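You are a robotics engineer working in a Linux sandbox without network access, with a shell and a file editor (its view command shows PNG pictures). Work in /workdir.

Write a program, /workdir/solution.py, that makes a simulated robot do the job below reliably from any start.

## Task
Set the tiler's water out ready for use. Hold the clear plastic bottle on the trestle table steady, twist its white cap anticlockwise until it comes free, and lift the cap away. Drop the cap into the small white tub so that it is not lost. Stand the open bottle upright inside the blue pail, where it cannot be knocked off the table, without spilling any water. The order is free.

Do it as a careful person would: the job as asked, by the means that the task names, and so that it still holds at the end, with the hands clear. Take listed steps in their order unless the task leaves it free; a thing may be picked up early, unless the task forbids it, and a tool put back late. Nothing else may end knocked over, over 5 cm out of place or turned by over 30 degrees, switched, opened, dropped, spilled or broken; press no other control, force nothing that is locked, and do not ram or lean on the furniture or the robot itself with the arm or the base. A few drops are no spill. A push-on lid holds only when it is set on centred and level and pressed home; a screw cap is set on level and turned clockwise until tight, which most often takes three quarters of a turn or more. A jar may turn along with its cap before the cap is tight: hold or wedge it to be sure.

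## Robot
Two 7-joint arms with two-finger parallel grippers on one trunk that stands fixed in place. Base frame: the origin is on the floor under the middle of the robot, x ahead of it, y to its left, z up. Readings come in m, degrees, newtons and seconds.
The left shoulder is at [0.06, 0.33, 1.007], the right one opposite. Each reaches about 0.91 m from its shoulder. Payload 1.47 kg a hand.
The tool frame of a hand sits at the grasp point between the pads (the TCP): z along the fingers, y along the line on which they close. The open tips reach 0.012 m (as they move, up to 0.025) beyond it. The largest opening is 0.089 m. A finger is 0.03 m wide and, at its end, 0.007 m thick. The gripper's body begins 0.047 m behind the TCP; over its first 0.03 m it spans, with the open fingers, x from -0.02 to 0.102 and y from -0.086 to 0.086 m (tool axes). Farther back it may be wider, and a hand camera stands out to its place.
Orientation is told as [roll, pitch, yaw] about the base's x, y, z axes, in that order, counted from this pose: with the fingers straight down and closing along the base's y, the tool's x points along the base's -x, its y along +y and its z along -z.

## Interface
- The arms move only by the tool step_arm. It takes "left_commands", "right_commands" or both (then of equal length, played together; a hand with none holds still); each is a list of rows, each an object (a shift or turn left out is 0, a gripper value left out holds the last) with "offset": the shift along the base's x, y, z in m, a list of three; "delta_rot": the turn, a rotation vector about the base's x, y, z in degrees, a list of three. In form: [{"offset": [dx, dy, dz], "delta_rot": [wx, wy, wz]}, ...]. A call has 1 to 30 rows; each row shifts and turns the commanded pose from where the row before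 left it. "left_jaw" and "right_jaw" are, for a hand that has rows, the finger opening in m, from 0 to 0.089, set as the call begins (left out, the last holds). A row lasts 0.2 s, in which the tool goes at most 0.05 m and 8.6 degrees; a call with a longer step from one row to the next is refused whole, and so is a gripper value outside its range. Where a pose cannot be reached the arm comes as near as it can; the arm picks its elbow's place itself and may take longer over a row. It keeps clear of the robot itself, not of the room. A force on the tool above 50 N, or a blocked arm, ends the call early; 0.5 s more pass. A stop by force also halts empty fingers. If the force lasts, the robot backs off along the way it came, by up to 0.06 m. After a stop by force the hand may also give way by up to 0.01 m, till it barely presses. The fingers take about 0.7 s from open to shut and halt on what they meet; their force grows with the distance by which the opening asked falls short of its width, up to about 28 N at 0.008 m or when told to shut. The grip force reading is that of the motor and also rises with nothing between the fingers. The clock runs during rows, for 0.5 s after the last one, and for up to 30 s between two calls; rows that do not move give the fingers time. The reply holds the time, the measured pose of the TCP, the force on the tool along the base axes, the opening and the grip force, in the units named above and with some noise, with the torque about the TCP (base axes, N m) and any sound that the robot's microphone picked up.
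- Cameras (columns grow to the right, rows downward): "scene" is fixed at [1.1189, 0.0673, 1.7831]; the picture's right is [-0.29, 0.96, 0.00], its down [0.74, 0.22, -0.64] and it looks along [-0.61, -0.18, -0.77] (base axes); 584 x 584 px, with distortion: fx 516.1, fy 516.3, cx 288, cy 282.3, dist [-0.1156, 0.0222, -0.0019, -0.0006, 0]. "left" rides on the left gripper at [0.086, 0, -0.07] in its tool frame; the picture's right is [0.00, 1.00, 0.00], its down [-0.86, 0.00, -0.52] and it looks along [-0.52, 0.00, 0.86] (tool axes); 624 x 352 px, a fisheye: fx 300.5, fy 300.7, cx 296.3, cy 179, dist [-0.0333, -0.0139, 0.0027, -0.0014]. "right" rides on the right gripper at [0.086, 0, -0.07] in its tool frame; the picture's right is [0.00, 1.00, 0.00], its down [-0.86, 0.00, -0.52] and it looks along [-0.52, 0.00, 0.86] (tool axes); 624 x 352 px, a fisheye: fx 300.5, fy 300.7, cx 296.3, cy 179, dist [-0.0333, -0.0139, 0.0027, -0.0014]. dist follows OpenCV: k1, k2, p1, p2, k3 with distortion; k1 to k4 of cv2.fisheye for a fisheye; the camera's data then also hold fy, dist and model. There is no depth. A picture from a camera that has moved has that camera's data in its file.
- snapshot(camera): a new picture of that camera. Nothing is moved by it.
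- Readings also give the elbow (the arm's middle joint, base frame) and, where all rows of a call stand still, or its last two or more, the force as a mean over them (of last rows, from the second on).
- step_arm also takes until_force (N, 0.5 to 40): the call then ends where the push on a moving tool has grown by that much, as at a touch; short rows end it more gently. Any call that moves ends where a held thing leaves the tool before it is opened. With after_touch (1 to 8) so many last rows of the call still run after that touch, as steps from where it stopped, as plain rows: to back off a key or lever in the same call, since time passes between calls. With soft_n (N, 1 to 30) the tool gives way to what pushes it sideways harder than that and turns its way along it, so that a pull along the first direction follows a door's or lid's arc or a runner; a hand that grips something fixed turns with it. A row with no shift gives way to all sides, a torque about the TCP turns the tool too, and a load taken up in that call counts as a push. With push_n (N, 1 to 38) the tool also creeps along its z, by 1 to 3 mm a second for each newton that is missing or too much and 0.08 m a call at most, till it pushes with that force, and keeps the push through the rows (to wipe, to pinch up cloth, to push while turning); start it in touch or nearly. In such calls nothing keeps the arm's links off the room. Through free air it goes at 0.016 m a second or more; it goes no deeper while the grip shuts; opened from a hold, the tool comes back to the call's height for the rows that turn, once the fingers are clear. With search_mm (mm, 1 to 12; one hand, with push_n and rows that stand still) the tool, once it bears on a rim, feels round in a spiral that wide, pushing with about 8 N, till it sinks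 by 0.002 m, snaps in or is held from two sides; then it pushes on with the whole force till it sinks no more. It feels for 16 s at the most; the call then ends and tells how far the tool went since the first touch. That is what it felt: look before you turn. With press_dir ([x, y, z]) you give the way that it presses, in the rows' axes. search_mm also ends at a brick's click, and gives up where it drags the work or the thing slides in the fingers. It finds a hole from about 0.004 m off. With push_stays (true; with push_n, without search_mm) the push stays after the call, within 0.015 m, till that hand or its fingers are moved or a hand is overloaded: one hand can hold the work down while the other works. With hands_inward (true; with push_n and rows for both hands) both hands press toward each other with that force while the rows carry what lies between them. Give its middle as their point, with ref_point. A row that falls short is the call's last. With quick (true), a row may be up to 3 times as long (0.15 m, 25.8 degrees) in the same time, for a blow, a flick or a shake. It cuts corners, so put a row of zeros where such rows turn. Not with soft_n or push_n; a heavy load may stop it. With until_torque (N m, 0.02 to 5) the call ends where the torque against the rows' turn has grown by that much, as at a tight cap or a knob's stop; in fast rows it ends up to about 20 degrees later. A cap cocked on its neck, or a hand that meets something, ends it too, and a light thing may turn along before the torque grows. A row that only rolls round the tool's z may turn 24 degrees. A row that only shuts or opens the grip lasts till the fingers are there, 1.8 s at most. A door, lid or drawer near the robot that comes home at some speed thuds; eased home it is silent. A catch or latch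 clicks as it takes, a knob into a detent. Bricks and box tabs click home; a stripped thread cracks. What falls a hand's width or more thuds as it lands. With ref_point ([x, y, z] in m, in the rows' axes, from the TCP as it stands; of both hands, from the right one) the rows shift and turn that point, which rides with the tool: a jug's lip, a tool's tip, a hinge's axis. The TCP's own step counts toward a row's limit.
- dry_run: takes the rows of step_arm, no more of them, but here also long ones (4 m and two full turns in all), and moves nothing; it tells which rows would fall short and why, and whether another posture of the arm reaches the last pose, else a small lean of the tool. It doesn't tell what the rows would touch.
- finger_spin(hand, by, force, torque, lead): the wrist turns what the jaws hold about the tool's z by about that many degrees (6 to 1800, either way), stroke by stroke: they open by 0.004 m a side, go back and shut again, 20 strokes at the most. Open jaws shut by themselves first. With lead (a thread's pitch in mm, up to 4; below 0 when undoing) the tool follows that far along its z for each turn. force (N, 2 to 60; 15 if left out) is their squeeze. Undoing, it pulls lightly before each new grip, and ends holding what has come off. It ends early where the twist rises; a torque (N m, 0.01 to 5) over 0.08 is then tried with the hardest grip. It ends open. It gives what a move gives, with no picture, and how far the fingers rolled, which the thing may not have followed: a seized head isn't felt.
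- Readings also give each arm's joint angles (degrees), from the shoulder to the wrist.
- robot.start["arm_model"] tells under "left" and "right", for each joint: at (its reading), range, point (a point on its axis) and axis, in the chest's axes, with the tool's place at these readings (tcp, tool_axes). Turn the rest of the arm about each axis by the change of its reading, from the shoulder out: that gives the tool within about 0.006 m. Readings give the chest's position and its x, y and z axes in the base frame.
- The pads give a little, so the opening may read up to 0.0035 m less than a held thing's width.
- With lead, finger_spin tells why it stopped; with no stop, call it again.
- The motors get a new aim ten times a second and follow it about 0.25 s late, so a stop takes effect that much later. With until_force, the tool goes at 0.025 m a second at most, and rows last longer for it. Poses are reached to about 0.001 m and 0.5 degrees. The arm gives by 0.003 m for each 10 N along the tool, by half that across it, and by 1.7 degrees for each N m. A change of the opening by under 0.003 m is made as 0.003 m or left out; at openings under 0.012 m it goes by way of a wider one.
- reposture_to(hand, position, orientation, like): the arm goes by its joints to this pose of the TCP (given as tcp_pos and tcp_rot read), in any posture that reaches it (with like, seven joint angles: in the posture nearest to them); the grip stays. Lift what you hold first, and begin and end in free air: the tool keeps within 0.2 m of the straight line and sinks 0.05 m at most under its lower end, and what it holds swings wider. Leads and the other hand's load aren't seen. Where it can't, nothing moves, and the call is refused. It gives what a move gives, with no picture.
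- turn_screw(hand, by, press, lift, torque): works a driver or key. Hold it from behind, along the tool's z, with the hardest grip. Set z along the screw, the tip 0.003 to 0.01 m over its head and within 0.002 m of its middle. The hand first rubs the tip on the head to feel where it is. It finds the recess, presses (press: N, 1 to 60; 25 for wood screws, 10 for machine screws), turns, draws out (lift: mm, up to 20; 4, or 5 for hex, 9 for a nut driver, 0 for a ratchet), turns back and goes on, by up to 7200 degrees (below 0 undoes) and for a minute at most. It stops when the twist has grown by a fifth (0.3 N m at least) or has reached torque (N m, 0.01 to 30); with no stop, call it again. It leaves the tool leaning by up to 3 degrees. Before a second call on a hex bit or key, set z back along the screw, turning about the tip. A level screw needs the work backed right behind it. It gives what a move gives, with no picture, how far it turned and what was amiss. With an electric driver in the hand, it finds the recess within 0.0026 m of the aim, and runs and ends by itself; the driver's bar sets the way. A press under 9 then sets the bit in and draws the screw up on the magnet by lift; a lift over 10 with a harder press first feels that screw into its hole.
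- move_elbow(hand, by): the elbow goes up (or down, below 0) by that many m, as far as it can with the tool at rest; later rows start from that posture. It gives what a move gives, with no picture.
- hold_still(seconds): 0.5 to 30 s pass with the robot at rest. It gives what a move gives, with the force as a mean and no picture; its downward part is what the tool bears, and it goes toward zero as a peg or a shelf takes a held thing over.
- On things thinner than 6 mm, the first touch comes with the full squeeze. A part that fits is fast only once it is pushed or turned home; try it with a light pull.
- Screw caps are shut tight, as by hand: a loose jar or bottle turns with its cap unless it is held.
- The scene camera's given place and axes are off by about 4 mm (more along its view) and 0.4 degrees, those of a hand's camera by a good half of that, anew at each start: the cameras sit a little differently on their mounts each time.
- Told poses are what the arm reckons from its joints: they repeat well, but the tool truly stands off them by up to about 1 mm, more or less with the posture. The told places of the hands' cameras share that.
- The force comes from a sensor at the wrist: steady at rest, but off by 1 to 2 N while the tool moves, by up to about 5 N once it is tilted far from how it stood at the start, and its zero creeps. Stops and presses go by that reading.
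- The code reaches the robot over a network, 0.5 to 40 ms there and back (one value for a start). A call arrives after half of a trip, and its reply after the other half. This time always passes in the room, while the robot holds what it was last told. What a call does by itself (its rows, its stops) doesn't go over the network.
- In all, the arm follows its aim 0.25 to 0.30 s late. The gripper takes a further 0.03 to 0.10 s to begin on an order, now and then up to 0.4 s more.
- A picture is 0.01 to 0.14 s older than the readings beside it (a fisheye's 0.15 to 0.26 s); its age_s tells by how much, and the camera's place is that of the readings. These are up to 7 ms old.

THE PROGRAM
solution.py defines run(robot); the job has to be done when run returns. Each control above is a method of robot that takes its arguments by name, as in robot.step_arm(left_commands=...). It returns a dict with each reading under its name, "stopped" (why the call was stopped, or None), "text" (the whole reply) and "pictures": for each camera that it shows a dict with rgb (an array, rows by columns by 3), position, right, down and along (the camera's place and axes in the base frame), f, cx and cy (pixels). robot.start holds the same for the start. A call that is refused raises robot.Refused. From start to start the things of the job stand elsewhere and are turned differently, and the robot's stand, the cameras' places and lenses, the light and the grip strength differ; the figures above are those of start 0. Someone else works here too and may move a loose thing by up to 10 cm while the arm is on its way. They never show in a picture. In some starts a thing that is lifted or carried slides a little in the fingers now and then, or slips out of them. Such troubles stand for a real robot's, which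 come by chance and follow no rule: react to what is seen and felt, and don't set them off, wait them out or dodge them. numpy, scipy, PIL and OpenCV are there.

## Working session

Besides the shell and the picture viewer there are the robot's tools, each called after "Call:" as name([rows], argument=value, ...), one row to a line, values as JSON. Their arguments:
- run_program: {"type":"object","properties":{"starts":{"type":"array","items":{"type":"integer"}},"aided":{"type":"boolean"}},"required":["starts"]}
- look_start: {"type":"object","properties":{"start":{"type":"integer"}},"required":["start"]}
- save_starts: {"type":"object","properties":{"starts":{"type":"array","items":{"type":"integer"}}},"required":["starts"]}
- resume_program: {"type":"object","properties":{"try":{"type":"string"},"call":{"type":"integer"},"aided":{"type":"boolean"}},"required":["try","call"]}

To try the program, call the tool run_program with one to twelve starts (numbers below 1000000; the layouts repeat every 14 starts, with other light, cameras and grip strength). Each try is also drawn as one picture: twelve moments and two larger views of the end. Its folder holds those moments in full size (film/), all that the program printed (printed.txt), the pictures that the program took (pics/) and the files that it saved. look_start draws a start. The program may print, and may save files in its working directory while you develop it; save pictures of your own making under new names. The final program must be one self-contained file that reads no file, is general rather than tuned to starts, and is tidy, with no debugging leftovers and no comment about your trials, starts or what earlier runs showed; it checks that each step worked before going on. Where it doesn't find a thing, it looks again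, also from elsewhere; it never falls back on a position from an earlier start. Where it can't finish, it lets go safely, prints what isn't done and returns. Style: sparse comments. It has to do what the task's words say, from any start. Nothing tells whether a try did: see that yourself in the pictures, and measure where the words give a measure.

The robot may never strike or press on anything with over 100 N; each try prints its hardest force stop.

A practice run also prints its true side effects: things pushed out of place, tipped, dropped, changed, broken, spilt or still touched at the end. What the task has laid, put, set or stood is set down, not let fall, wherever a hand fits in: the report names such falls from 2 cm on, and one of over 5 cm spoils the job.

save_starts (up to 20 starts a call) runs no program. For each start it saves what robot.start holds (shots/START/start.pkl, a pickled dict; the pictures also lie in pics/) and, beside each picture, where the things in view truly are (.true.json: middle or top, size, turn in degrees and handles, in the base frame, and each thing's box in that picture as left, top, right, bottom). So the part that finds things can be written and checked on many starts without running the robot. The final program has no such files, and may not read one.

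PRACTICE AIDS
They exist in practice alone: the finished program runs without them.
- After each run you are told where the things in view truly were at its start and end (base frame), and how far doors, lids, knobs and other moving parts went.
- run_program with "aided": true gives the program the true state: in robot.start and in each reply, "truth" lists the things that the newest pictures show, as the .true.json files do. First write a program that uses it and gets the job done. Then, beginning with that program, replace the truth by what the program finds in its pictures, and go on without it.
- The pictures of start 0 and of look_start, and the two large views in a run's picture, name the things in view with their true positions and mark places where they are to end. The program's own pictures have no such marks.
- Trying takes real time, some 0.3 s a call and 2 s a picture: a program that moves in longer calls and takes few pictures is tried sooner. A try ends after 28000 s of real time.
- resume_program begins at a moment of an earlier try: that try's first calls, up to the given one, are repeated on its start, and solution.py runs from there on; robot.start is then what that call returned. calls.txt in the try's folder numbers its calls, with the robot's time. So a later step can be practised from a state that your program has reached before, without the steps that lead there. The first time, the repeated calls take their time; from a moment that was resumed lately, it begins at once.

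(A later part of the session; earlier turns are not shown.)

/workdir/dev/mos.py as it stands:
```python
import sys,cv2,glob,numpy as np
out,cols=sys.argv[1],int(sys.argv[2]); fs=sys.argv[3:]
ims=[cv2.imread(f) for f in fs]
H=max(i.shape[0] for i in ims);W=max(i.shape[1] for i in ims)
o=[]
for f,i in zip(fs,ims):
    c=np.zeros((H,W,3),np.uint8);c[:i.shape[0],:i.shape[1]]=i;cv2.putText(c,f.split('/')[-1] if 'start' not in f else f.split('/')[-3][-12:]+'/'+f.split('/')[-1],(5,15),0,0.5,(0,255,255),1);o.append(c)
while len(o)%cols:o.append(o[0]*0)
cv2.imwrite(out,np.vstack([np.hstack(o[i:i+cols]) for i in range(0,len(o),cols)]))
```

```bash
cd /workdir; grep -v snap runs/013_start16/printed.txt | cut -c1-215 | head -90; ls runs/013_start16/pics/*.png | head -30 | tr '\n' ' '
```

```text
#1 t=2.2 prepare  r [0.4194, -0.3306, 1.1193] [0.0, 0.1, -9.8] F[-0.4, 0.5, 0.3] w0.0888 g0.1 q[48, -28, -35, 113, -16, 91, -154] | F[0.0, 0.0, 0.1] g0.0
#2 t=3.3 prepare  r [0.4194, -0.3305, 1.1197] [0.0, 0.0, -9.8] F[-0.3, 0.1, 0.2] w0.0888 g0.0 q[48, -29, -34, 113, -16, 91, -154] | F[-0.1, -0.1, 0.0] g0.2
#5 t=5.7 prepare  l [0.3603, 0.1502, 1.2058] [0.0, 0.0, 0.0] F[0.1, -0.1, 0.2] w0.0888 g0.1 q[61, -20, -22, 96, -8, 103, -141] | F[-0.5, 0.1, 0.3] g0.1
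#6 t=6.8 prepare  l [0.3602, 0.15, 1.2053] [0.0, 0.0, 0.0] F[0.1, -0.1, 0.0] w0.0888 g0.0 q[61, -20, -22, 96, -8, 103, -141] | F[-0.5, -0.1, 0.1] g0.0
#12 t=9.8 survey  r [0.4203, -0.33, 1.121] [0.0, 0.0, -10.3] F[-0.1, -0.3, 0.3] w0.0888 g0.1 q[47, -28, -34, 113, -16, 91, -154] | F[0.1, 0.2, 0.1] g0.0
    see tub [ 0.6506 -0.1772] max [0.89, 0.56, 0.84] err [-1.4 -1.2]
    see pail [0.6718 0.2453] max [0.8, 0.89, 0.47] err [0.8 1.3]
    see bottle [0.6504 0.0585] max [0.59, 0.44, 0.49] err [-2.6 -0.5]
#15 t=15.4 take_bottle reposture_to l [0.5231, 0.1176, 1.1098] [0.7, 70.0, 155.8] F[0.2, -0.2, 0.3] w0.0888 g0.1 q[22, -20, 1, 153, -4, -23, 4] | F[-0.1, 0.1, 0.1] g0.0
    see bottle [0.6542 0.0581] max [0.54] err [ 1.2 -0.9]
#18 t=18.0 take_bottle  l [0.5719, 0.0944, 1.0007] [0.0, 82.1, 155.7] F[0.1, -0.3, 0.6] w0.0888 g0.1 q[20, 18, 5, 146, 1, -67, -2] | F[-0.7, -0.3, 0.1] g0.0
    see bottle [0.6537 0.058 ] max [0.59] err [ 0.7 -1. ]
#21 t=20.8 take_bottle  l [0.6504, 0.0603, 0.9849] [0.1, 82.0, 155.3] F[0.2, -0.2, 0.5] w0.0888 g0.0 q[20, 31, 5, 128, 0, -60, -2] | F[-0.6, -0.2, 0.2] g0.1
    see cap [0.6553 0.0568] max [0.66] err [ 2.3 -2.2]
#24 t=25.8 take_bottle  l [0.6496, 0.0599, 0.9001] [0.1, 82.0, 155.3] F[0.1, -0.1, 0.4] w0.0888 g0.0 q[21, 45, 4, 123, 0, -70, -3] | F[-0.6, 0.1, 0.0] g0.1
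#25 t=27.1 take_bottle  l [0.6499, 0.0603, 0.9009] [0.4, 82.1, 155.7] F[-1.5, 0.3, 3.0] w0.0811 g8.7 q[21, 45, 4, 123, -1, -70, -3] | F[-0.6, -0.2, 0.1] g0.1
#26 t=28.5 take_bottle>firm_up  l [0.6494, 0.0606, 0.9009] [0.5, 82.2, 155.8] F[-1.5, 0.4, 3.1] w0.0796 g12.8 q[21, 45, 4, 123, -1, -70, -3] | F[-0.6, -0.1, 0.0] g0.0
    see tub [ 0.6506 -0.1776] max [0.86] err [-1.4 -1.6]
    see pail None max [0.01]
#29 t=31.2 bring_within_reach>shift_bottle>carry  l [0.65, 0.0603, 0.9143] [0.2, 82.1, 155.4] F[-0.4, -0.2, -0.6] w0.0792 g12.6 q[21, 43, 5, 124, 0, -68, -3] | F[-0.6, -0.2, 0.0] g0.0
      TRUE water bottle [0.654, 0.058, 0.882] -> [0.619, -0.054, 0.882] tilt 1
      TRUE lid [0.654, 0.058, 1.035] -> [0.618, -0.055, 1.035] tilt 1
#30 t=33.4 bring_within_reach>shift_bottle>carry  l [0.615, -0.0515, 0.9146] [-3.3, 81.9, 142.5] F[1.0, 2.4, 3.6] w0.0796 g12.7 q[28, 45, 8, 118, 1, -65, -7] | F[-0.7, -0.2, 0.1] g0.0
#32 t=35.4 bring_within_reach>shift_bottle>set_down  l [0.6148, -0.0516, 0.9145] [-3.8, 81.9, 141.9] F[0.3, 1.4, 0.6] w0.0796 g12.8 q[28, 45, 8, 118, 1, -65, -7] | F[-0.6, 0.0, 0.0] g0.1 STOP stopped in row 3 (left 
#33 t=36.2 bring_within_reach>shift_bottle>set_down  l [0.6153, -0.0511, 0.9144] [-2.2, 81.9, 143.6] F[0.9, 1.5, -0.3] w0.0796 g12.3 q[28, 45, 8, 118, 0, -65, -6] | F[-0.6, -0.2, 0.0] g0.0
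#34 t=36.9 bring_within_reach>shift_bottle>set_down  l [0.6149, -0.0511, 0.9144] [-2.8, 82.0, 143.0] F[0.9, 2.0, 2.2] w0.0796 g12.6 q[28, 45, 8, 118, 1, -65, -6] | F[-0.6, -0.3, -0.1] g0.0
#35 t=37.7 bring_within_reach>shift_bottle>set_down  l [0.6154, -0.0514, 0.9145] [-2.5, 81.8, 143.3] F[0.7, 2.2, 3.8] w0.0796 g12.6 q[28, 45, 8, 118, 1, -65, -6] | F[-0.6, -0.1, 0.1] g0.0
#36 t=38.4 bring_within_reach>shift_bottle>set_down  l [0.6149, -0.0512, 0.9144] [-2.9, 82.0, 142.9] F[0.6, 2.8, 5.5] w0.0796 g12.4 q[28, 45, 8, 118, 1, -65, -6] | F[-0.5, -0.2, 0.1] g0.0
#37 t=39.5 bring_within_reach>shift_bottle>set_down  l [0.6154, -0.0511, 0.9142] [-2.4, 81.7, 143.4] F[0.2, 1.6, 0.0] w0.0796 g12.5 q[28, 45, 8, 118, 1, -64, -6] | F[-0.6, 0.0, 0.0] g0.1 STOP stopped in row 3 (left 
#38 t=40.3 bring_within_reach>shift_bottle>set_down  l [0.615, -0.0509, 0.9143] [-2.9, 82.0, 142.9] F[0.4, 1.5, 0.0] w0.0796 g12.2 q[28, 45, 8, 118, 1, -65, -7] | F[-0.5, 0.0, 0.0] g0.0
#39 t=41.0 bring_within_reach>shift_bottle>set_down  l [0.6151, -0.0518, 0.9145] [-3.5, 82.1, 142.4] F[0.4, 1.7, 2.2] w0.0796 g12.7 q[28, 45, 8, 118, 1, -65, -7] | F[-0.4, 0.1, -0.1] g0.1
#40 t=41.8 bring_within_reach>shift_bottle>set_down  l [0.6149, -0.0515, 0.9145] [-3.3, 82.2, 142.5] F[0.3, 2.2, 4.3] w0.0796 g12.8 q[28, 45, 8, 118, 1, -65, -7] | F[-0.4, 0.2, 0.0] g0.0
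#41 t=42.5 bring_within_reach>shift_bottle>set_down  l [0.6152, -0.0509, 0.9143] [-2.4, 82.2, 143.4] F[-0.1, 2.2, 5.5] w0.0796 g12.5 q[28, 45, 8, 118, 1, -65, -6] | F[-0.4, 0.0, -0.1] g0.0
#42 t=43.6 bring_within_reach>shift_bottle>set_down  l [0.6155, -0.0509, 0.9142] [-2.2, 82.3, 143.7] F[0.8, 1.5, -0.2] w0.0796 g12.4 q[28, 45, 8, 118, 1, -65, -6] | F[-0.2, 0.0, 0.0] g0.0 STOP stopped in row 3 (left
#43 t=44.3 bring_within_reach>shift_bottle>set_down  l [0.6145, -0.0516, 0.9142] [-2.1, 81.8, 143.3] F[0.4, 1.0, 0.2] w0.0796 g12.2 q[28, 45, 8, 118, 0, -65, -6] | F[-0.2, 0.0, 0.0] g0.0
#44 t=45.1 bring_within_reach>shift_bottle>set_down  l [0.6146, -0.0513, 0.9142] [-1.4, 81.9, 144.1] F[0.0, 1.1, 2.3] w0.0796 g12.2 q[28, 45, 8, 118, 0, -65, -6] | F[-0.1, -0.1, 0.0] g0.1
#45 t=45.8 bring_within_reach>shift_bottle>set_down  l [0.6146, -0.051, 0.9139] [-0.9, 81.9, 144.6] F[0.1, 1.4, 4.8] w0.0796 g12.2 q[28, 45, 8, 118, 0, -65, -6] | F[-0.1, -0.1, 0.0] g0.1
#46 t=46.6 bring_within_reach>shift_bottle>set_down  l [0.6151, -0.0516, 0.9143] [-1.2, 81.9, 144.3] F[-0.9, 1.8, 5.7] w0.0796 g12.3 q[28, 45, 8, 118, 0, -65, -6] | F[-0.1, 0.0, 0.1] g0.1
#47 t=47.6 bring_within_reach>shift_bottle>set_down  l [0.6147, -0.0512, 0.9142] [-1.1, 82.1, 144.3] F[0.1, 0.7, -0.4] w0.0796 g12.2 q[28, 45, 8, 118, 0, -65, -6] | F[-0.3, -0.1, 0.1] g0.2 STOP stopped in row 3 (lef
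#48 t=48.4 bring_within_reach>shift_bottle>set_down  l [0.6147, -0.0509, 0.9142] [-0.6, 82.2, 144.9] F[0.2, 0.7, 0.0] w0.0796 g12.0 q[28, 45, 8, 118, 0, -65, -6] | F[-0.3, 0.0, 0.0] g0.0
#49 t=49.1 bring_within_reach>shift_bottle>set_down  l [0.615, -0.0513, 0.9143] [-1.0, 82.0, 144.4] F[-0.6, 1.2, 1.9] w0.0796 g12.3 q[28, 45, 8, 118, 0, -65, -6] | F[-0.3, 0.0, 0.0] g0.2
#50 t=49.9 bring_within_reach>shift_bottle>set_down  l [0.6147, -0.0508, 0.9142] [-0.3, 82.2, 145.2] F[-0.9, 1.6, 4.2] w0.0796 g12.1 q[28, 45, 8, 118, 0, -65, -6] | F[-0.2, -0.1, 0.1] g0.0
#51 t=50.6 bring_within_reach>shift_bottle>set_down  l [0.6149, -0.0514, 0.9143] [-1.2, 82.3, 144.2] F[-0.8, 1.9, 5.3] w0.0796 g12.2 q[28, 45, 8, 118, 0, -65, -6] | F[-0.2, -0.1, 0.1] g0.0
Setback: the bottle found nothing to stand on.
#55 t=52.4 survey  r [0.42, -0.3298, 1.1197] [0.0, 0.0, -10.3] F[-0.3, 0.1, 0.1] w0.0888 g0.0 q[47, -28, -34, 113, -16, 91, -154] | F[-0.9, 1.7, 5.4] g12.3
    see tub [ 0.651  -0.1773] max [0.87, 0.32, 0.86] err [-1.  -1.3]
    see pail [0.6731 0.2401] max [0.89, 0.0, 0.16] err [ 2.1 -3.9]
    see tub [ 0.651  -0.1775] max [0.86] err [-1.  -1.5]
    see pail None max [0.16]
#60 t=55.8 bring_within_reach>shift_bottle>carry  l [0.6149, -0.0512, 0.9142] [-0.8, 82.1, 144.8] F[-0.1, 1.8, 4.7] w0.0796 g12.3 q[28, 45, 8, 118, 0, -65, -6] | F[-0.2, 0.0, 0.0] g0.1
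#62 t=57.8 bring_within_reach>shift_bottle>set_down  l [0.6147, -0.0508, 0.9142] [-0.3, 82.1, 145.3] F[0.7, 0.1, 0.1] w0.0792 g12.4 q[28, 45, 8, 118, 0, -65, -6] | F[-0.3, -0.1, 0.2] g0.0 STOP stopped in row 2 (left
#63 t=58.5 bring_within_reach>shift_bottle>set_down  l [0.6144, -0.0514, 0.9143] [-1.8, 81.7, 143.9] F[0.7, 0.7, -0.4] w0.0792 g12.7 q[28, 45, 8, 118, 0, -65, -6] | F[-0.2, 0.1, 0.2] g0.1
#64 t=59.3 bring_within_reach>shift_bottle>set_down  l [0.6144, -0.0516, 0.9139] [-2.5, 81.7, 143.1] F[1.0, 1.2, 2.1] w0.0796 g12.0 q[28, 45, 8, 118, 1, -65, -7] | F[-0.2, -0.2, 0.2] g0.0
#65 t=60.0 bring_within_reach>shift_bottle>set_down  l [0.6147, -0.0515, 0.9139] [-1.9, 81.7, 143.8] F[0.7, 1.4, 4.1] w0.0796 g12.3 q[28, 45, 8, 118, 0, -65, -6] | F[-0.1, 0.0, 0.2] g0.1
#66 t=60.8 bring_within_reach>shift_bottle>set_down  l [0.6145, -0.0517, 0.9139] [-2.4, 81.7, 143.2] F[0.8, 1.9, 5.3] w0.0796 g12.4 q[28, 45, 8, 118, 0, -65, -6] | F[-0.2, 0.0, 0.1] g0.0
#67 t=61.8 bring_within_reach>shift_bottle>set_down  l [0.6146, -0.0516, 0.9138] [-2.1, 81.9, 143.5] F[0.1, 1.1, 0.2] w0.0796 g12.2 q[28, 45, 8, 118, 0, -65, -6] | F[-0.4, -0.2, 0.0] g0.0 STOP stopped in row 2 (left
#68 t=62.5 bring_within_reach>shift_bottle>set_down  l [0.6144, -0.0516, 0.9138] [-1.7, 81.9, 144.0] F[0.9, 1.7, -0.2] w0.0796 g12.4 q[28, 45, 8, 118, 1, -65, -6] | F[-0.4, -0.2, 0.2] g0.0
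#69 t=63.3 bring_within_reach>shift_bottle>set_down  l [0.6146, -0.0513, 0.9137] [-0.9, 81.9, 144.8] F[0.8, 1.8, 2.2] w0.0796 g12.7 q[28, 45, 9, 118, 0, -65, -6] | F[-0.3, 0.0, 0.1] g0.1
#70 t=64.0 bring_within_reach>shift_bottle>set_down  l [0.6145, -0.0513, 0.9137] [-1.0, 81.9, 144.7] F[1.2, 2.0, 4.2] w0.0796 g12.6 q[28, 45, 9, 118, 0, -65, -6] | F[-0.4, -0.1, 0.1] g0.1
#71 t=64.8 bring_within_reach>shift_bottle>set_down  l [0.6147, -0.0518, 0.9138] [-1.6, 81.9, 144.1] F[-0.3, 3.0, 5.9] w0.0796 g12.6 q[28, 45, 8, 118, 1, -65, -6] | F[-0.3, -0.1, 0.0] g0.2
#72 t=65.8 bring_within_reach>shift_bottle>set_down  l [0.6144, -0.0516, 0.9137] [-1.3, 82.1, 144.4] F[0.0, 1.2, 0.0] w0.0796 g12.4 q[28, 45, 9, 118, 0, -65, -6] | F[-0.5, 0.0, 0.1] g0.0 STOP stopped in row 3 (left 
#73 t=66.5 bring_within_reach>shift_bottle>set_down  l [0.6145, -0.0516, 0.9137] [-1.2, 81.5, 144.6] F[1.2, 1.2, -0.3] w0.0796 g12.7 q[28, 45, 9, 118, 1, -64, -6] | F[-0.3, 0.1, 0.0] g0.2
#74 t=67.3 bring_within_reach>shift_bottle>set_down  l [0.6147, -0.0513, 0.9137] [-0.6, 81.5, 145.1] F[0.6, 1.8, 1.9] w0.0796 g12.3 q[28, 45, 9, 118, 1, -64, -6] | F[-0.3, 0.0, 0.0] g0.1
#75 t=68.1 bring_within_reach>shift_bottle>set_down  l [0.6147, -0.0518, 0.9138] [-1.3, 81.4, 144.5] F[-0.1, 2.6, 4.6] w0.0796 g13.2 q[28, 45, 9, 118, 1, -64, -6] | F[-0.3, 0.0, -0.1] g0.0
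#76 t=68.8 bring_within_reach>shift_bottle>set_down  l [0.6146, -0.0516, 0.9137] [-1.0, 81.6, 144.8] F[0.2, 2.7, 5.2] w0.0796 g12.7 q[28, 45, 9, 118, 1, -64, -6] | F[-0.5, 0.0, 0.0] g0.1
#77 t=69.8 bring_within_reach>shift_bottle>set_down  l [0.6144, -0.0515, 0.9136] [-0.9, 81.9, 144.9] F[0.2, 1.0, 0.2] w0.0796 g11.6 q[28, 45, 9, 118, 1, -65, -6] | F[-0.4, 0.0, 0.1] g0.0 STOP stopped in row 3 (left 
#78 t=70.6 bring_within_reach>shift_bottle>set_down  l [0.6144, -0.0526, 0.9139] [-2.4, 81.6, 143.5] F[0.5, 0.8, 0.1] w0.0796 g12.0 q[28, 45, 9, 118, 1, -64, -7] | F[-0.5, 0.0, 0.0] g0.2
#79 t=71.3 bring_within_reach>shift_bottle>set_down  l [0.6144, -0.0523, 0.9139] [-1.9, 81.6, 143.9] F[-0.2, 1.0, 2.0] w0.0796 g12.5 q[28, 45, 9, 118, 1, -64, -7] | F[-0.4, 0.2, 0.0] g0.0
#80 t=72.1 bring_within_reach>shift_bottle>set_down  l [0.6144, -0.0521, 0.9138] [-1.5, 81.7, 144.3] F[-0.5, 1.3, 4.0] w0.0796 g12.4 q[28, 45, 9, 118, 1, -64, -7] | F[-0.4, 0.1, 0.0] g0.0
#81 t=72.8 bring_within_reach>shift_bottle>set_down  l [0.6145, -0.052, 0.9136] [-1.2, 81.7, 144.5] F[-0.7, 1.7, 5.4] w0.0796 g12.4 q[28, 45, 9, 118, 1, -65, -7] | F[-0.3, 0.2, -0.1] g0.0
Setback: the bottle found nothing to stand on.
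#85 t=74.6 survey  r [0.42, -0.3298, 1.1198] [0.0, 0.0, -10.3] F[-0.4, 0.1, 0.0] w0.0888 g0.1 q[47, -28, -34, 113, -16, 91, -154] | F[-0.6, 1.5, 5.5] g12.5
    see tub [ 0.6509 -0.1771] max [0.87, 0.32, 0.87] err [-1.1 -1.1]
    see pail [0.6731 0.24  ] max [0.89, 0.0, 0.15] err [ 2.1 -4. ]
    see tub [ 0.6509 -0.1774] max [0.87] err [-1.1 -1.4]
    see pail None max [0.15]
#90 t=78.0 bring_within_reach>shift_bottle>carry  l [0.6144, -0.0517, 0.9135] [-0.8, 81.9, 144.5] F[0.6, 1.6, 5.2] w0.0796 g12.5 q[28, 45, 9, 118, 0, -65, -6] | F[-0.4, 0.1, -0.2] g0.1
#92 t=80.0 bring_within_reach>shift_bottle>set_down  l [0.6144, -0.0517, 0.9135] [-0.9, 82.2, 144.5] F[0.4, 0.6, -0.1] w0.0796 g12.4 q[28, 45, 9, 118, 0, -65, -6] | F[-0.6, 0.1, 0.0] g0.0 STOP stopped in row 3 (left
#93 t=80.8 bring_within_reach>shift_bottle>set_down  l [0.6147, -0.0515, 0.9136] [0.0, 82.2, 145.4] F[1.1, 1.3, -0.3] w0.0796 g12.2 q[28, 45, 9, 118, 0, -65, -6] | F[-0.6, 0.0, 0.0] g0.1
#94 t=81.5 bring_within_reach>shift_bottle>set_down  l [0.6145, -0.0517, 0.9136] [-0.6, 82.2, 144.8] F[1.5, 1.8, 1.8] w0.0796 g11.9 q[28, 45, 9, 118, 0, -65, -6] | F[-0.5, 0.1, 0.0] g0.1
#95 t=82.2 bring_within_reach>shift_bottle>set_down  l [0.6147, -0.0515, 0.9136] [0.1, 82.2, 145.5] F[1.1, 2.2, 3.2] w0.0796 g12.8 q[28, 45, 9, 118, 0, -65, -6] | F[-0.4, 0.2, 0.0] g0.0
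#96 t=83.0 bring_within_reach>shift_bottle>set_down  l [0.6147, -0.0516, 0.9136] [-0.1, 82.2, 145.3] F[1.2, 2.5, 5.0] w0.0796 g12.8 q[28, 45, 9, 118, 0, -65, -6] | F[-0.4, 0.1, -0.1] g0.0
#97 t=84.0 bring_within_reach>shift_bottle>set_down  l [0.6142, -0.0518, 0.9135] [-0.1, 82.0, 145.2] F[0.6, 0.5, 0.1] w0.0796 g12.0 q[28, 45, 9, 118, 0, -65, -6] | F[-0.7, 0.0, -0.2] g0.1 STOP stopped in row 3 (left
#98 t=84.8 bring_within_reach>shift_bottle>set_down  l [0.6143, -0.0517, 0.9135] [0.1, 82.0, 145.4] F[0.2, 0.7, 0.1] w0.0796 g12.3 q[28, 45, 9, 118, 0, -65, -6] | F[-0.6, -0.2, -0.2] g0.1
#99 t=85.5 bring_within_reach>shift_bottle>set_down  l [0.6143, -0.0517, 0.9135] [0.2, 82.0, 145.5] F[-0.2, 1.0, 2.5] w0.0796 g12.3 q[28, 45, 9, 118, 0, -65, -6] | F[-0.5, -0.3, -0.3] g0.0
#100 t=86.3 bring_within_reach>shift_bottle>set_down  l [0.6143, -0.0517, 0.9135] [0.2, 82.1, 145.6] F[-0.5, 0.8, 4.3] w0.0796 g12.6 q[28, 45, 9, 118, 0, -65, -6] | F[-0.5, -0.1, -0.2] g0.1
#101 t=87.0 bring_within_reach>shift_bottle>set_down  l [0.6143, -0.0517, 0.9135] [0.3, 82.2, 145.6] F[-0.9, 1.1, 5.6] w0.0796 g12.6 q[28, 45, 9, 118, 0, -65, -6] | F[-0.7, -0.2, -0.2] g0.2
#102 t=88.0 bring_within_reach>shift_bottle>set_down  l [0.6143, -0.0518, 0.9134] [-0.2, 81.9, 145.2] F[0.5, 0.4, -0.5] w0.0792 g12.1 q[28, 45, 9, 118, 0, -65, -6] | F[-0.4, -0.2, -0.2] g0.0 STOP stopped in row 2 (l
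#103 t=88.8 bring_within_reach>shift_bottle>set_down  l [0.6143, -0.0517, 0.9134] [-0.1, 82.0, 145.2] F[0.3, 0.4, 1.1] w0.0792 g11.6 q[28, 45, 9, 118, 0, -65, -6] | F[-0.6, -0.1, -0.2] g0.1
#104 t=89.5 bring_within_reach>shift_bottle>set_down  l [0.6143, -0.0517, 0.9134] [0.0, 82.1, 145.3] F[0.6, -0.1, 2.3] w0.0796 g12.9 q[28, 45, 9, 118, 0, -65, -6] | F[-0.5, -0.2, -0.4] g0.1
runs/013_start16/pics/000_left.png runs/013_start16/pics/000_right.png runs/013_start16/pics/000_scene.png runs/013_start16/pics/004_right.png runs/013_start16/pics/009_left.png runs/013_start16/pics/010_scene.png runs/013_start16/pics/012_left.png runs/013_start16/pics/015_right.png runs/013_start16/pics/019_left.png runs/013_start16/pics/022_left.png runs/013_start16/pics/026_left.png runs/013_start16/pics/032_right.png runs/013_start16/pics/060_scene.png runs/013_start16/pics/062_left.png runs/013_start16/pics/065_right.png runs/013_start16/pics/067_right.png runs/013_start16/pics/094_scene.png runs/013_start16/pics/096_left.png runs/013_start16/pics/099_right.png runs/013_start16/pics/101_right.png runs/013_start16/pics/128_scene.png runs/013_start16/pics/130_left.png runs/013_start16/pics/133_right.png runs/013_start16/pics/135_right.png runs/013_start16/pics/161_scene.png runs/013_start16/pics/163_left.png runs/013_start16/pics/166_right.png runs/013_start16/pics/168_right.png runs/013_start16/pics/194_scene.png runs/013_start16/pics/196_left.png 
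```

```bash
cd /workdir; grep -v snap runs/013_start16/printed.txt | awk '/^#2[3-9][0-9]|^#3/{f=1} f' | grep -v "shift_bottle>set_down" | cut -c1-200 | head -70
```

```text
#30 t=33.4 bring_within_reach>shift_bottle>carry  l [0.615, -0.0515, 0.9146] [-3.3, 81.9, 142.5] F[1.0, 2.4, 3.6] w0.0796 g12.7 q[28, 45, 8, 118, 1, -65, -7] | F[-0.7, -0.2, 0.1] g0.0
Setback: the bottle found nothing to stand on.
#55 t=52.4 survey  r [0.42, -0.3298, 1.1197] [0.0, 0.0, -10.3] F[-0.3, 0.1, 0.1] w0.0888 g0.0 q[47, -28, -34, 113, -16, 91, -154] | F[-0.9, 1.7, 5.4] g12.3
    see tub [ 0.651  -0.1773] max [0.87, 0.32, 0.86] err [-1.  -1.3]
    see pail [0.6731 0.2401] max [0.89, 0.0, 0.16] err [ 2.1 -3.9]
    see tub [ 0.651  -0.1775] max [0.86] err [-1.  -1.5]
    see pail None max [0.16]
#60 t=55.8 bring_within_reach>shift_bottle>carry  l [0.6149, -0.0512, 0.9142] [-0.8, 82.1, 144.8] F[-0.1, 1.8, 4.7] w0.0796 g12.3 q[28, 45, 8, 118, 0, -65, -6] | F[-0.2, 0.0, 0.0] g0.1
Setback: the bottle found nothing to stand on.
#85 t=74.6 survey  r [0.42, -0.3298, 1.1198] [0.0, 0.0, -10.3] F[-0.4, 0.1, 0.0] w0.0888 g0.1 q[47, -28, -34, 113, -16, 91, -154] | F[-0.6, 1.5, 5.5] g12.5
    see tub [ 0.6509 -0.1771] max [0.87, 0.32, 0.87] err [-1.1 -1.1]
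    see pail [0.6731 0.24  ] max [0.89, 0.0, 0.15] err [ 2.1 -4. ]
    see tub [ 0.6509 -0.1774] max [0.87] err [-1.1 -1.4]
    see pail None max [0.15]
#90 t=78.0 bring_within_reach>shift_bottle>carry  l [0.6144, -0.0517, 0.9135] [-0.8, 81.9, 144.5] F[0.6, 1.6, 5.2] w0.0796 g12.5 q[28, 45, 9, 118, 0, -65, -6] | F[-0.4, 0.1, -0.2] g0.1
Setback: the bottle found nothing to stand on.
#115 t=96.8 survey  r [0.42, -0.3298, 1.1198] [0.0, 0.0, -10.3] F[-0.5, -0.1, -0.1] w0.0888 g0.1 q[47, -28, -34, 113, -16, 91, -154] | F[-1.4, 0.8, 5.3] g12.3
    see tub [ 0.6509 -0.1772] max [0.87, 0.31, 0.86] err [-1.1 -1.2]
    see pail [0.6731 0.24  ] max [0.89, 0.0, 0.18] err [ 2.1 -4. ]
    see tub [ 0.6509 -0.1774] max [0.86] err [-1.1 -1.4]
    see pail None max [0.18]
#120 t=100.1 bring_within_reach>shift_bottle>carry  l [0.6144, -0.0518, 0.9133] [0.0, 82.1, 145.4] F[-1.1, 0.6, 4.8] w0.0796 g12.5 q[28, 45, 9, 118, 0, -65, -6] | F[-0.6, -0.1, 0.0] g0.0
Setback: the bottle found nothing to stand on.
#145 t=118.9 survey  r [0.42, -0.3298, 1.1198] [0.0, 0.0, -10.3] F[-0.3, 0.1, 0.0] w0.0888 g0.1 q[47, -28, -34, 113, -16, 91, -154] | F[-0.8, 0.9, 5.4] g12.0
    see tub [ 0.651  -0.1772] max [0.87, 0.29, 0.86] err [-1.  -1.2]
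    see pail [0.6731 0.24  ] max [0.89, 0.0, 0.17] err [ 2.1 -4. ]
    see tub [ 0.6509 -0.1774] max [0.85] err [-1.1 -1.4]
    see pail None max [0.18]
#150 t=122.2 bring_within_reach>shift_bottle>carry  l [0.6142, -0.0516, 0.9127] [0.3, 81.8, 145.7] F[-1.4, 1.0, 4.2] w0.0796 g12.4 q[27, 45, 9, 118, 0, -65, -6] | F[-0.4, 0.1, -0.1] g0.1
Setback: the bottle found nothing to stand on.
#175 t=141.2 survey  r [0.42, -0.3298, 1.1198] [0.0, 0.0, -10.3] F[-0.6, -0.1, -0.3] w0.0888 g0.1 q[47, -28, -34, 113, -16, 91, -154] | F[-1.6, 1.0, 5.3] g12.2
    see tub [ 0.651  -0.1773] max [0.87, 0.29, 0.86] err [-1.  -1.3]
    see pail [0.6731 0.2401] max [0.89, 0.0, 0.19] err [ 2.1 -3.9]
    see tub [ 0.651  -0.1775] max [0.86] err [-1.  -1.5]
    see pail None max [0.18]
#180 t=144.5 bring_within_reach>shift_bottle>carry  l [0.6144, -0.0517, 0.9121] [0.7, 82.1, 146.0] F[-0.6, 0.6, 2.9] w0.0792 g12.1 q[27, 46, 9, 118, 0, -65, -6] | F[-0.8, -0.2, -0.3] g0.0
Setback: the bottle found nothing to stand on.
#205 t=163.3 survey  r [0.42, -0.3298, 1.1198] [0.0, 0.0, -10.3] F[-0.2, 0.1, -0.2] w0.0888 g0.0 q[47, -28, -34, 113, -16, 91, -154] | F[-2.3, 0.9, 5.3] g12.6
    see tub [ 0.651  -0.1773] max [0.87, 0.28, 0.86] err [-1.  -1.3]
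    see pail [0.6731 0.2401] max [0.89, 0.0, 0.18] err [ 2.1 -3.9]
    see tub [ 0.6509 -0.1774] max [0.85] err [-1.1 -1.4]
    see pail None max [0.17]
#210 t=166.4 bring_within_reach>shift_bottle>carry  l [0.6148, -0.052, 0.912] [0.1, 82.1, 145.5] F[-1.2, 0.4, 3.1] w0.0792 g11.5 q[27, 46, 9, 118, 0, -65, -6] | F[-0.3, 0.0, -0.2] g0.1
Setback: the bottle found nothing to stand on.
#235 t=185.2 survey  r [0.42, -0.3298, 1.1198] [0.0, 0.0, -10.3] F[-0.6, 0.4, 0.4] w0.0888 g0.1 q[47, -28, -34, 113, -16, 91, -154] | F[-1.7, 0.8, 5.3] g11.7
    see tub [ 0.651  -0.1772] max [0.87, 0.28, 0.86] err [-1.  -1.2]
    see pail [0.6732 0.2401] max [0.89, 0.0, 0.19] err [ 2.2 -3.9]
    see tub [ 0.651  -0.1775] max [0.86] err [-1.  -1.5]
    see pail None max [0.18]
#240 t=188.5 bring_within_reach>shift_bottle>carry  l [0.6147, -0.0518, 0.9113] [0.2, 82.0, 145.5] F[-0.6, -0.5, 1.7] w0.0792 g11.9 q[27, 46, 9, 118, 0, -65, -6] | F[-0.5, 0.5, 0.2] g0.0
#241 t=189.4 bring_within_reach>shift_bottle>carry  l [0.6144, -0.0517, 0.9113] [-0.7, 81.7, 145.2] F[0.2, -0.4, -3.3] w0.0792 g12.1 q[28, 45, 9, 118, 1, -65, -7] | F[-0.7, 0.4, 0.2] g0.1
Setback: the bottle slid in the fingers.
#246 t=195.2 withdraw_left  l [0.6145, -0.0523, 0.9113] [-0.5, 81.8, 145.4] F[-0.1, 0.1, 0.7] w0.0888 g0.0 q[28, 46, 9, 118, 1, -65, -7] | F[-0.6, 0.4, 0.3] g0.1
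#247 t=197.7 withdraw_left  l [0.6126, -0.0494, 0.9836] [-0.4, 81.8, 145.4] F[0.1, 0.2, 0.7] w0.0888 g0.1 q[27, 34, 10, 123, 2, -58, -6] | F[-0.7, 0.6, 0.3] g0.0
#248 t=199.3 withdraw_left  l [0.5399, -0.0021, 1.0] [-0.5, 81.8, 145.4] F[-0.2, -0.1, 0.5] w0.0888 g0.0 q[25, 21, 11, 142, 2, -64, -5] | F[-0.5, 0.5, 0.0] g0.2
#249 t=200.8 withdraw_left  l [0.4992, 0.0268, 1.11] [0.5, 70.0, 146.4] F[-0.2, 0.1, 0.6] w0.0888 g0.1 q[25, -15, 8, 149, -6, -24, 7] | F[-0.1, 0.4, 0.2] g0.0
#253 t=202.6 survey  r [0.4201, -0.3298, 1.1197] [0.0, 0.0, -10.3] F[-0.1, 0.4, 0.2] w0.0888 g0.1 q[47, -28, -34, 113, -16, 91, -154] | F[0.1, 0.2, 0.8] g0.0
    see tub [ 0.6567 -0.1771] max [0.88, 0.6, 0.86] err [ 4.7 -1.1]
    see pail [0.671  0.2414] max [0.9, 0.33, 0.63] err [-0.  -2.6]
    see bottle [ 0.619  -0.0547] max [0.55, 0.53, 0.5] err [ 2.  -0.7]
#256 t=205.5 take_bottle reposture_to l [0.5036, 0.0245, 1.1098] [0.5, 70.0, 145.8] F[0.2, 0.2, 0.9] w0.0888 g0.1 q[34, -14, 0, 148, -2, -24, 2] | F[-0.1, 0.4, 0.3] g0.2
    see bottle [ 0.6187 -0.0548] max [0.52] err [ 1.7 -0.8]
#259 t=208.1 take_bottle  l [0.5452, -0.0043, 1.0006] [-1.4, 81.8, 144.2] F[-0.2, -0.3, 1.1] w0.0888 g0.1 q[33, 21, 2, 141, 1, -64, -1] | F[-0.3, 0.1, 0.1] g0.0
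    see bottle [ 0.6178 -0.0548] max [0.57] err [ 0.8 -0.8]
#262 t=210.9 take_bottle  l [0.6142, -0.0517, 0.9844] [-0.6, 81.9, 145.0] F[-0.1, 0.1, 0.6] w0.0888 g0.2 q[33, 33, 2, 122, 1, -57, -2] | F[-0.2, 0.3, 0.2] g0.0
    see cap [ 0.6199 -0.0563] max [0.8] err [ 2.9 -2.3]
#265 t=215.9 take_bottle  l [0.6146, -0.0518, 0.8995] [-0.1, 82.1, 145.2] F[0.0, 0.1, 0.6] w0.0888 g0.1 q[33, 47, 2, 117, 0, -66, -2] | F[-0.3, 0.1, 0.0] g0.0
#266 t=217.2 take_bottle  l [0.614, -0.0517, 0.9002] [0.1, 82.2, 145.4] F[-1.3, 0.7, 2.5] w0.0808 g7.9 q[33, 47, 2, 117, 0, -66, -2] | F[-0.4, 0.1, 0.2] g0.0
#267 t=218.6 take_bottle>firm_up  l [0.6136, -0.0514, 0.9002] [0.2, 82.3, 145.5] F[-1.6, 1.1, 3.3] w0.0792 g12.1 q[33, 47, 2, 117, 0, -67, -2] | F[-0.2, 0.1, 0.2] g0.1
    see tub [ 0.651  -0.1775] max [0.86] err [-1.  -1.5]
```

```bash
cd /workdir; ls runs/013_start16/pics/*.png | tail -22 | tr '\n' ' '; python3 dev/mos.py /tmp/m.png 3 $(ls runs/013_start16/pics/*_{left,right}.png | sort | tail -15 | head -12)
```

```text
runs/013_start16/pics/260_left.png runs/013_start16/pics/263_right.png runs/013_start16/pics/265_right.png runs/013_start16/pics/277_scene.png runs/013_start16/pics/279_left.png runs/013_start16/pics/282_right.png runs/013_start16/pics/285_left.png runs/013_start16/pics/288_left.png runs/013_start16/pics/292_left.png runs/013_start16/pics/297_right.png runs/013_start16/pics/300_right.png runs/013_start16/pics/304_right.png runs/013_start16/pics/313_right.png runs/013_start16/pics/323_right.png runs/013_start16/pics/329_right.png runs/013_start16/pics/339_right.png runs/013_start16/pics/351_right.png runs/013_start16/pics/358_left.png runs/013_start16/pics/361_scene.png runs/013_start16/pics/363_left.png runs/013_start16/pics/366_right.png runs/013_start16/pics/369_left.png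 
```

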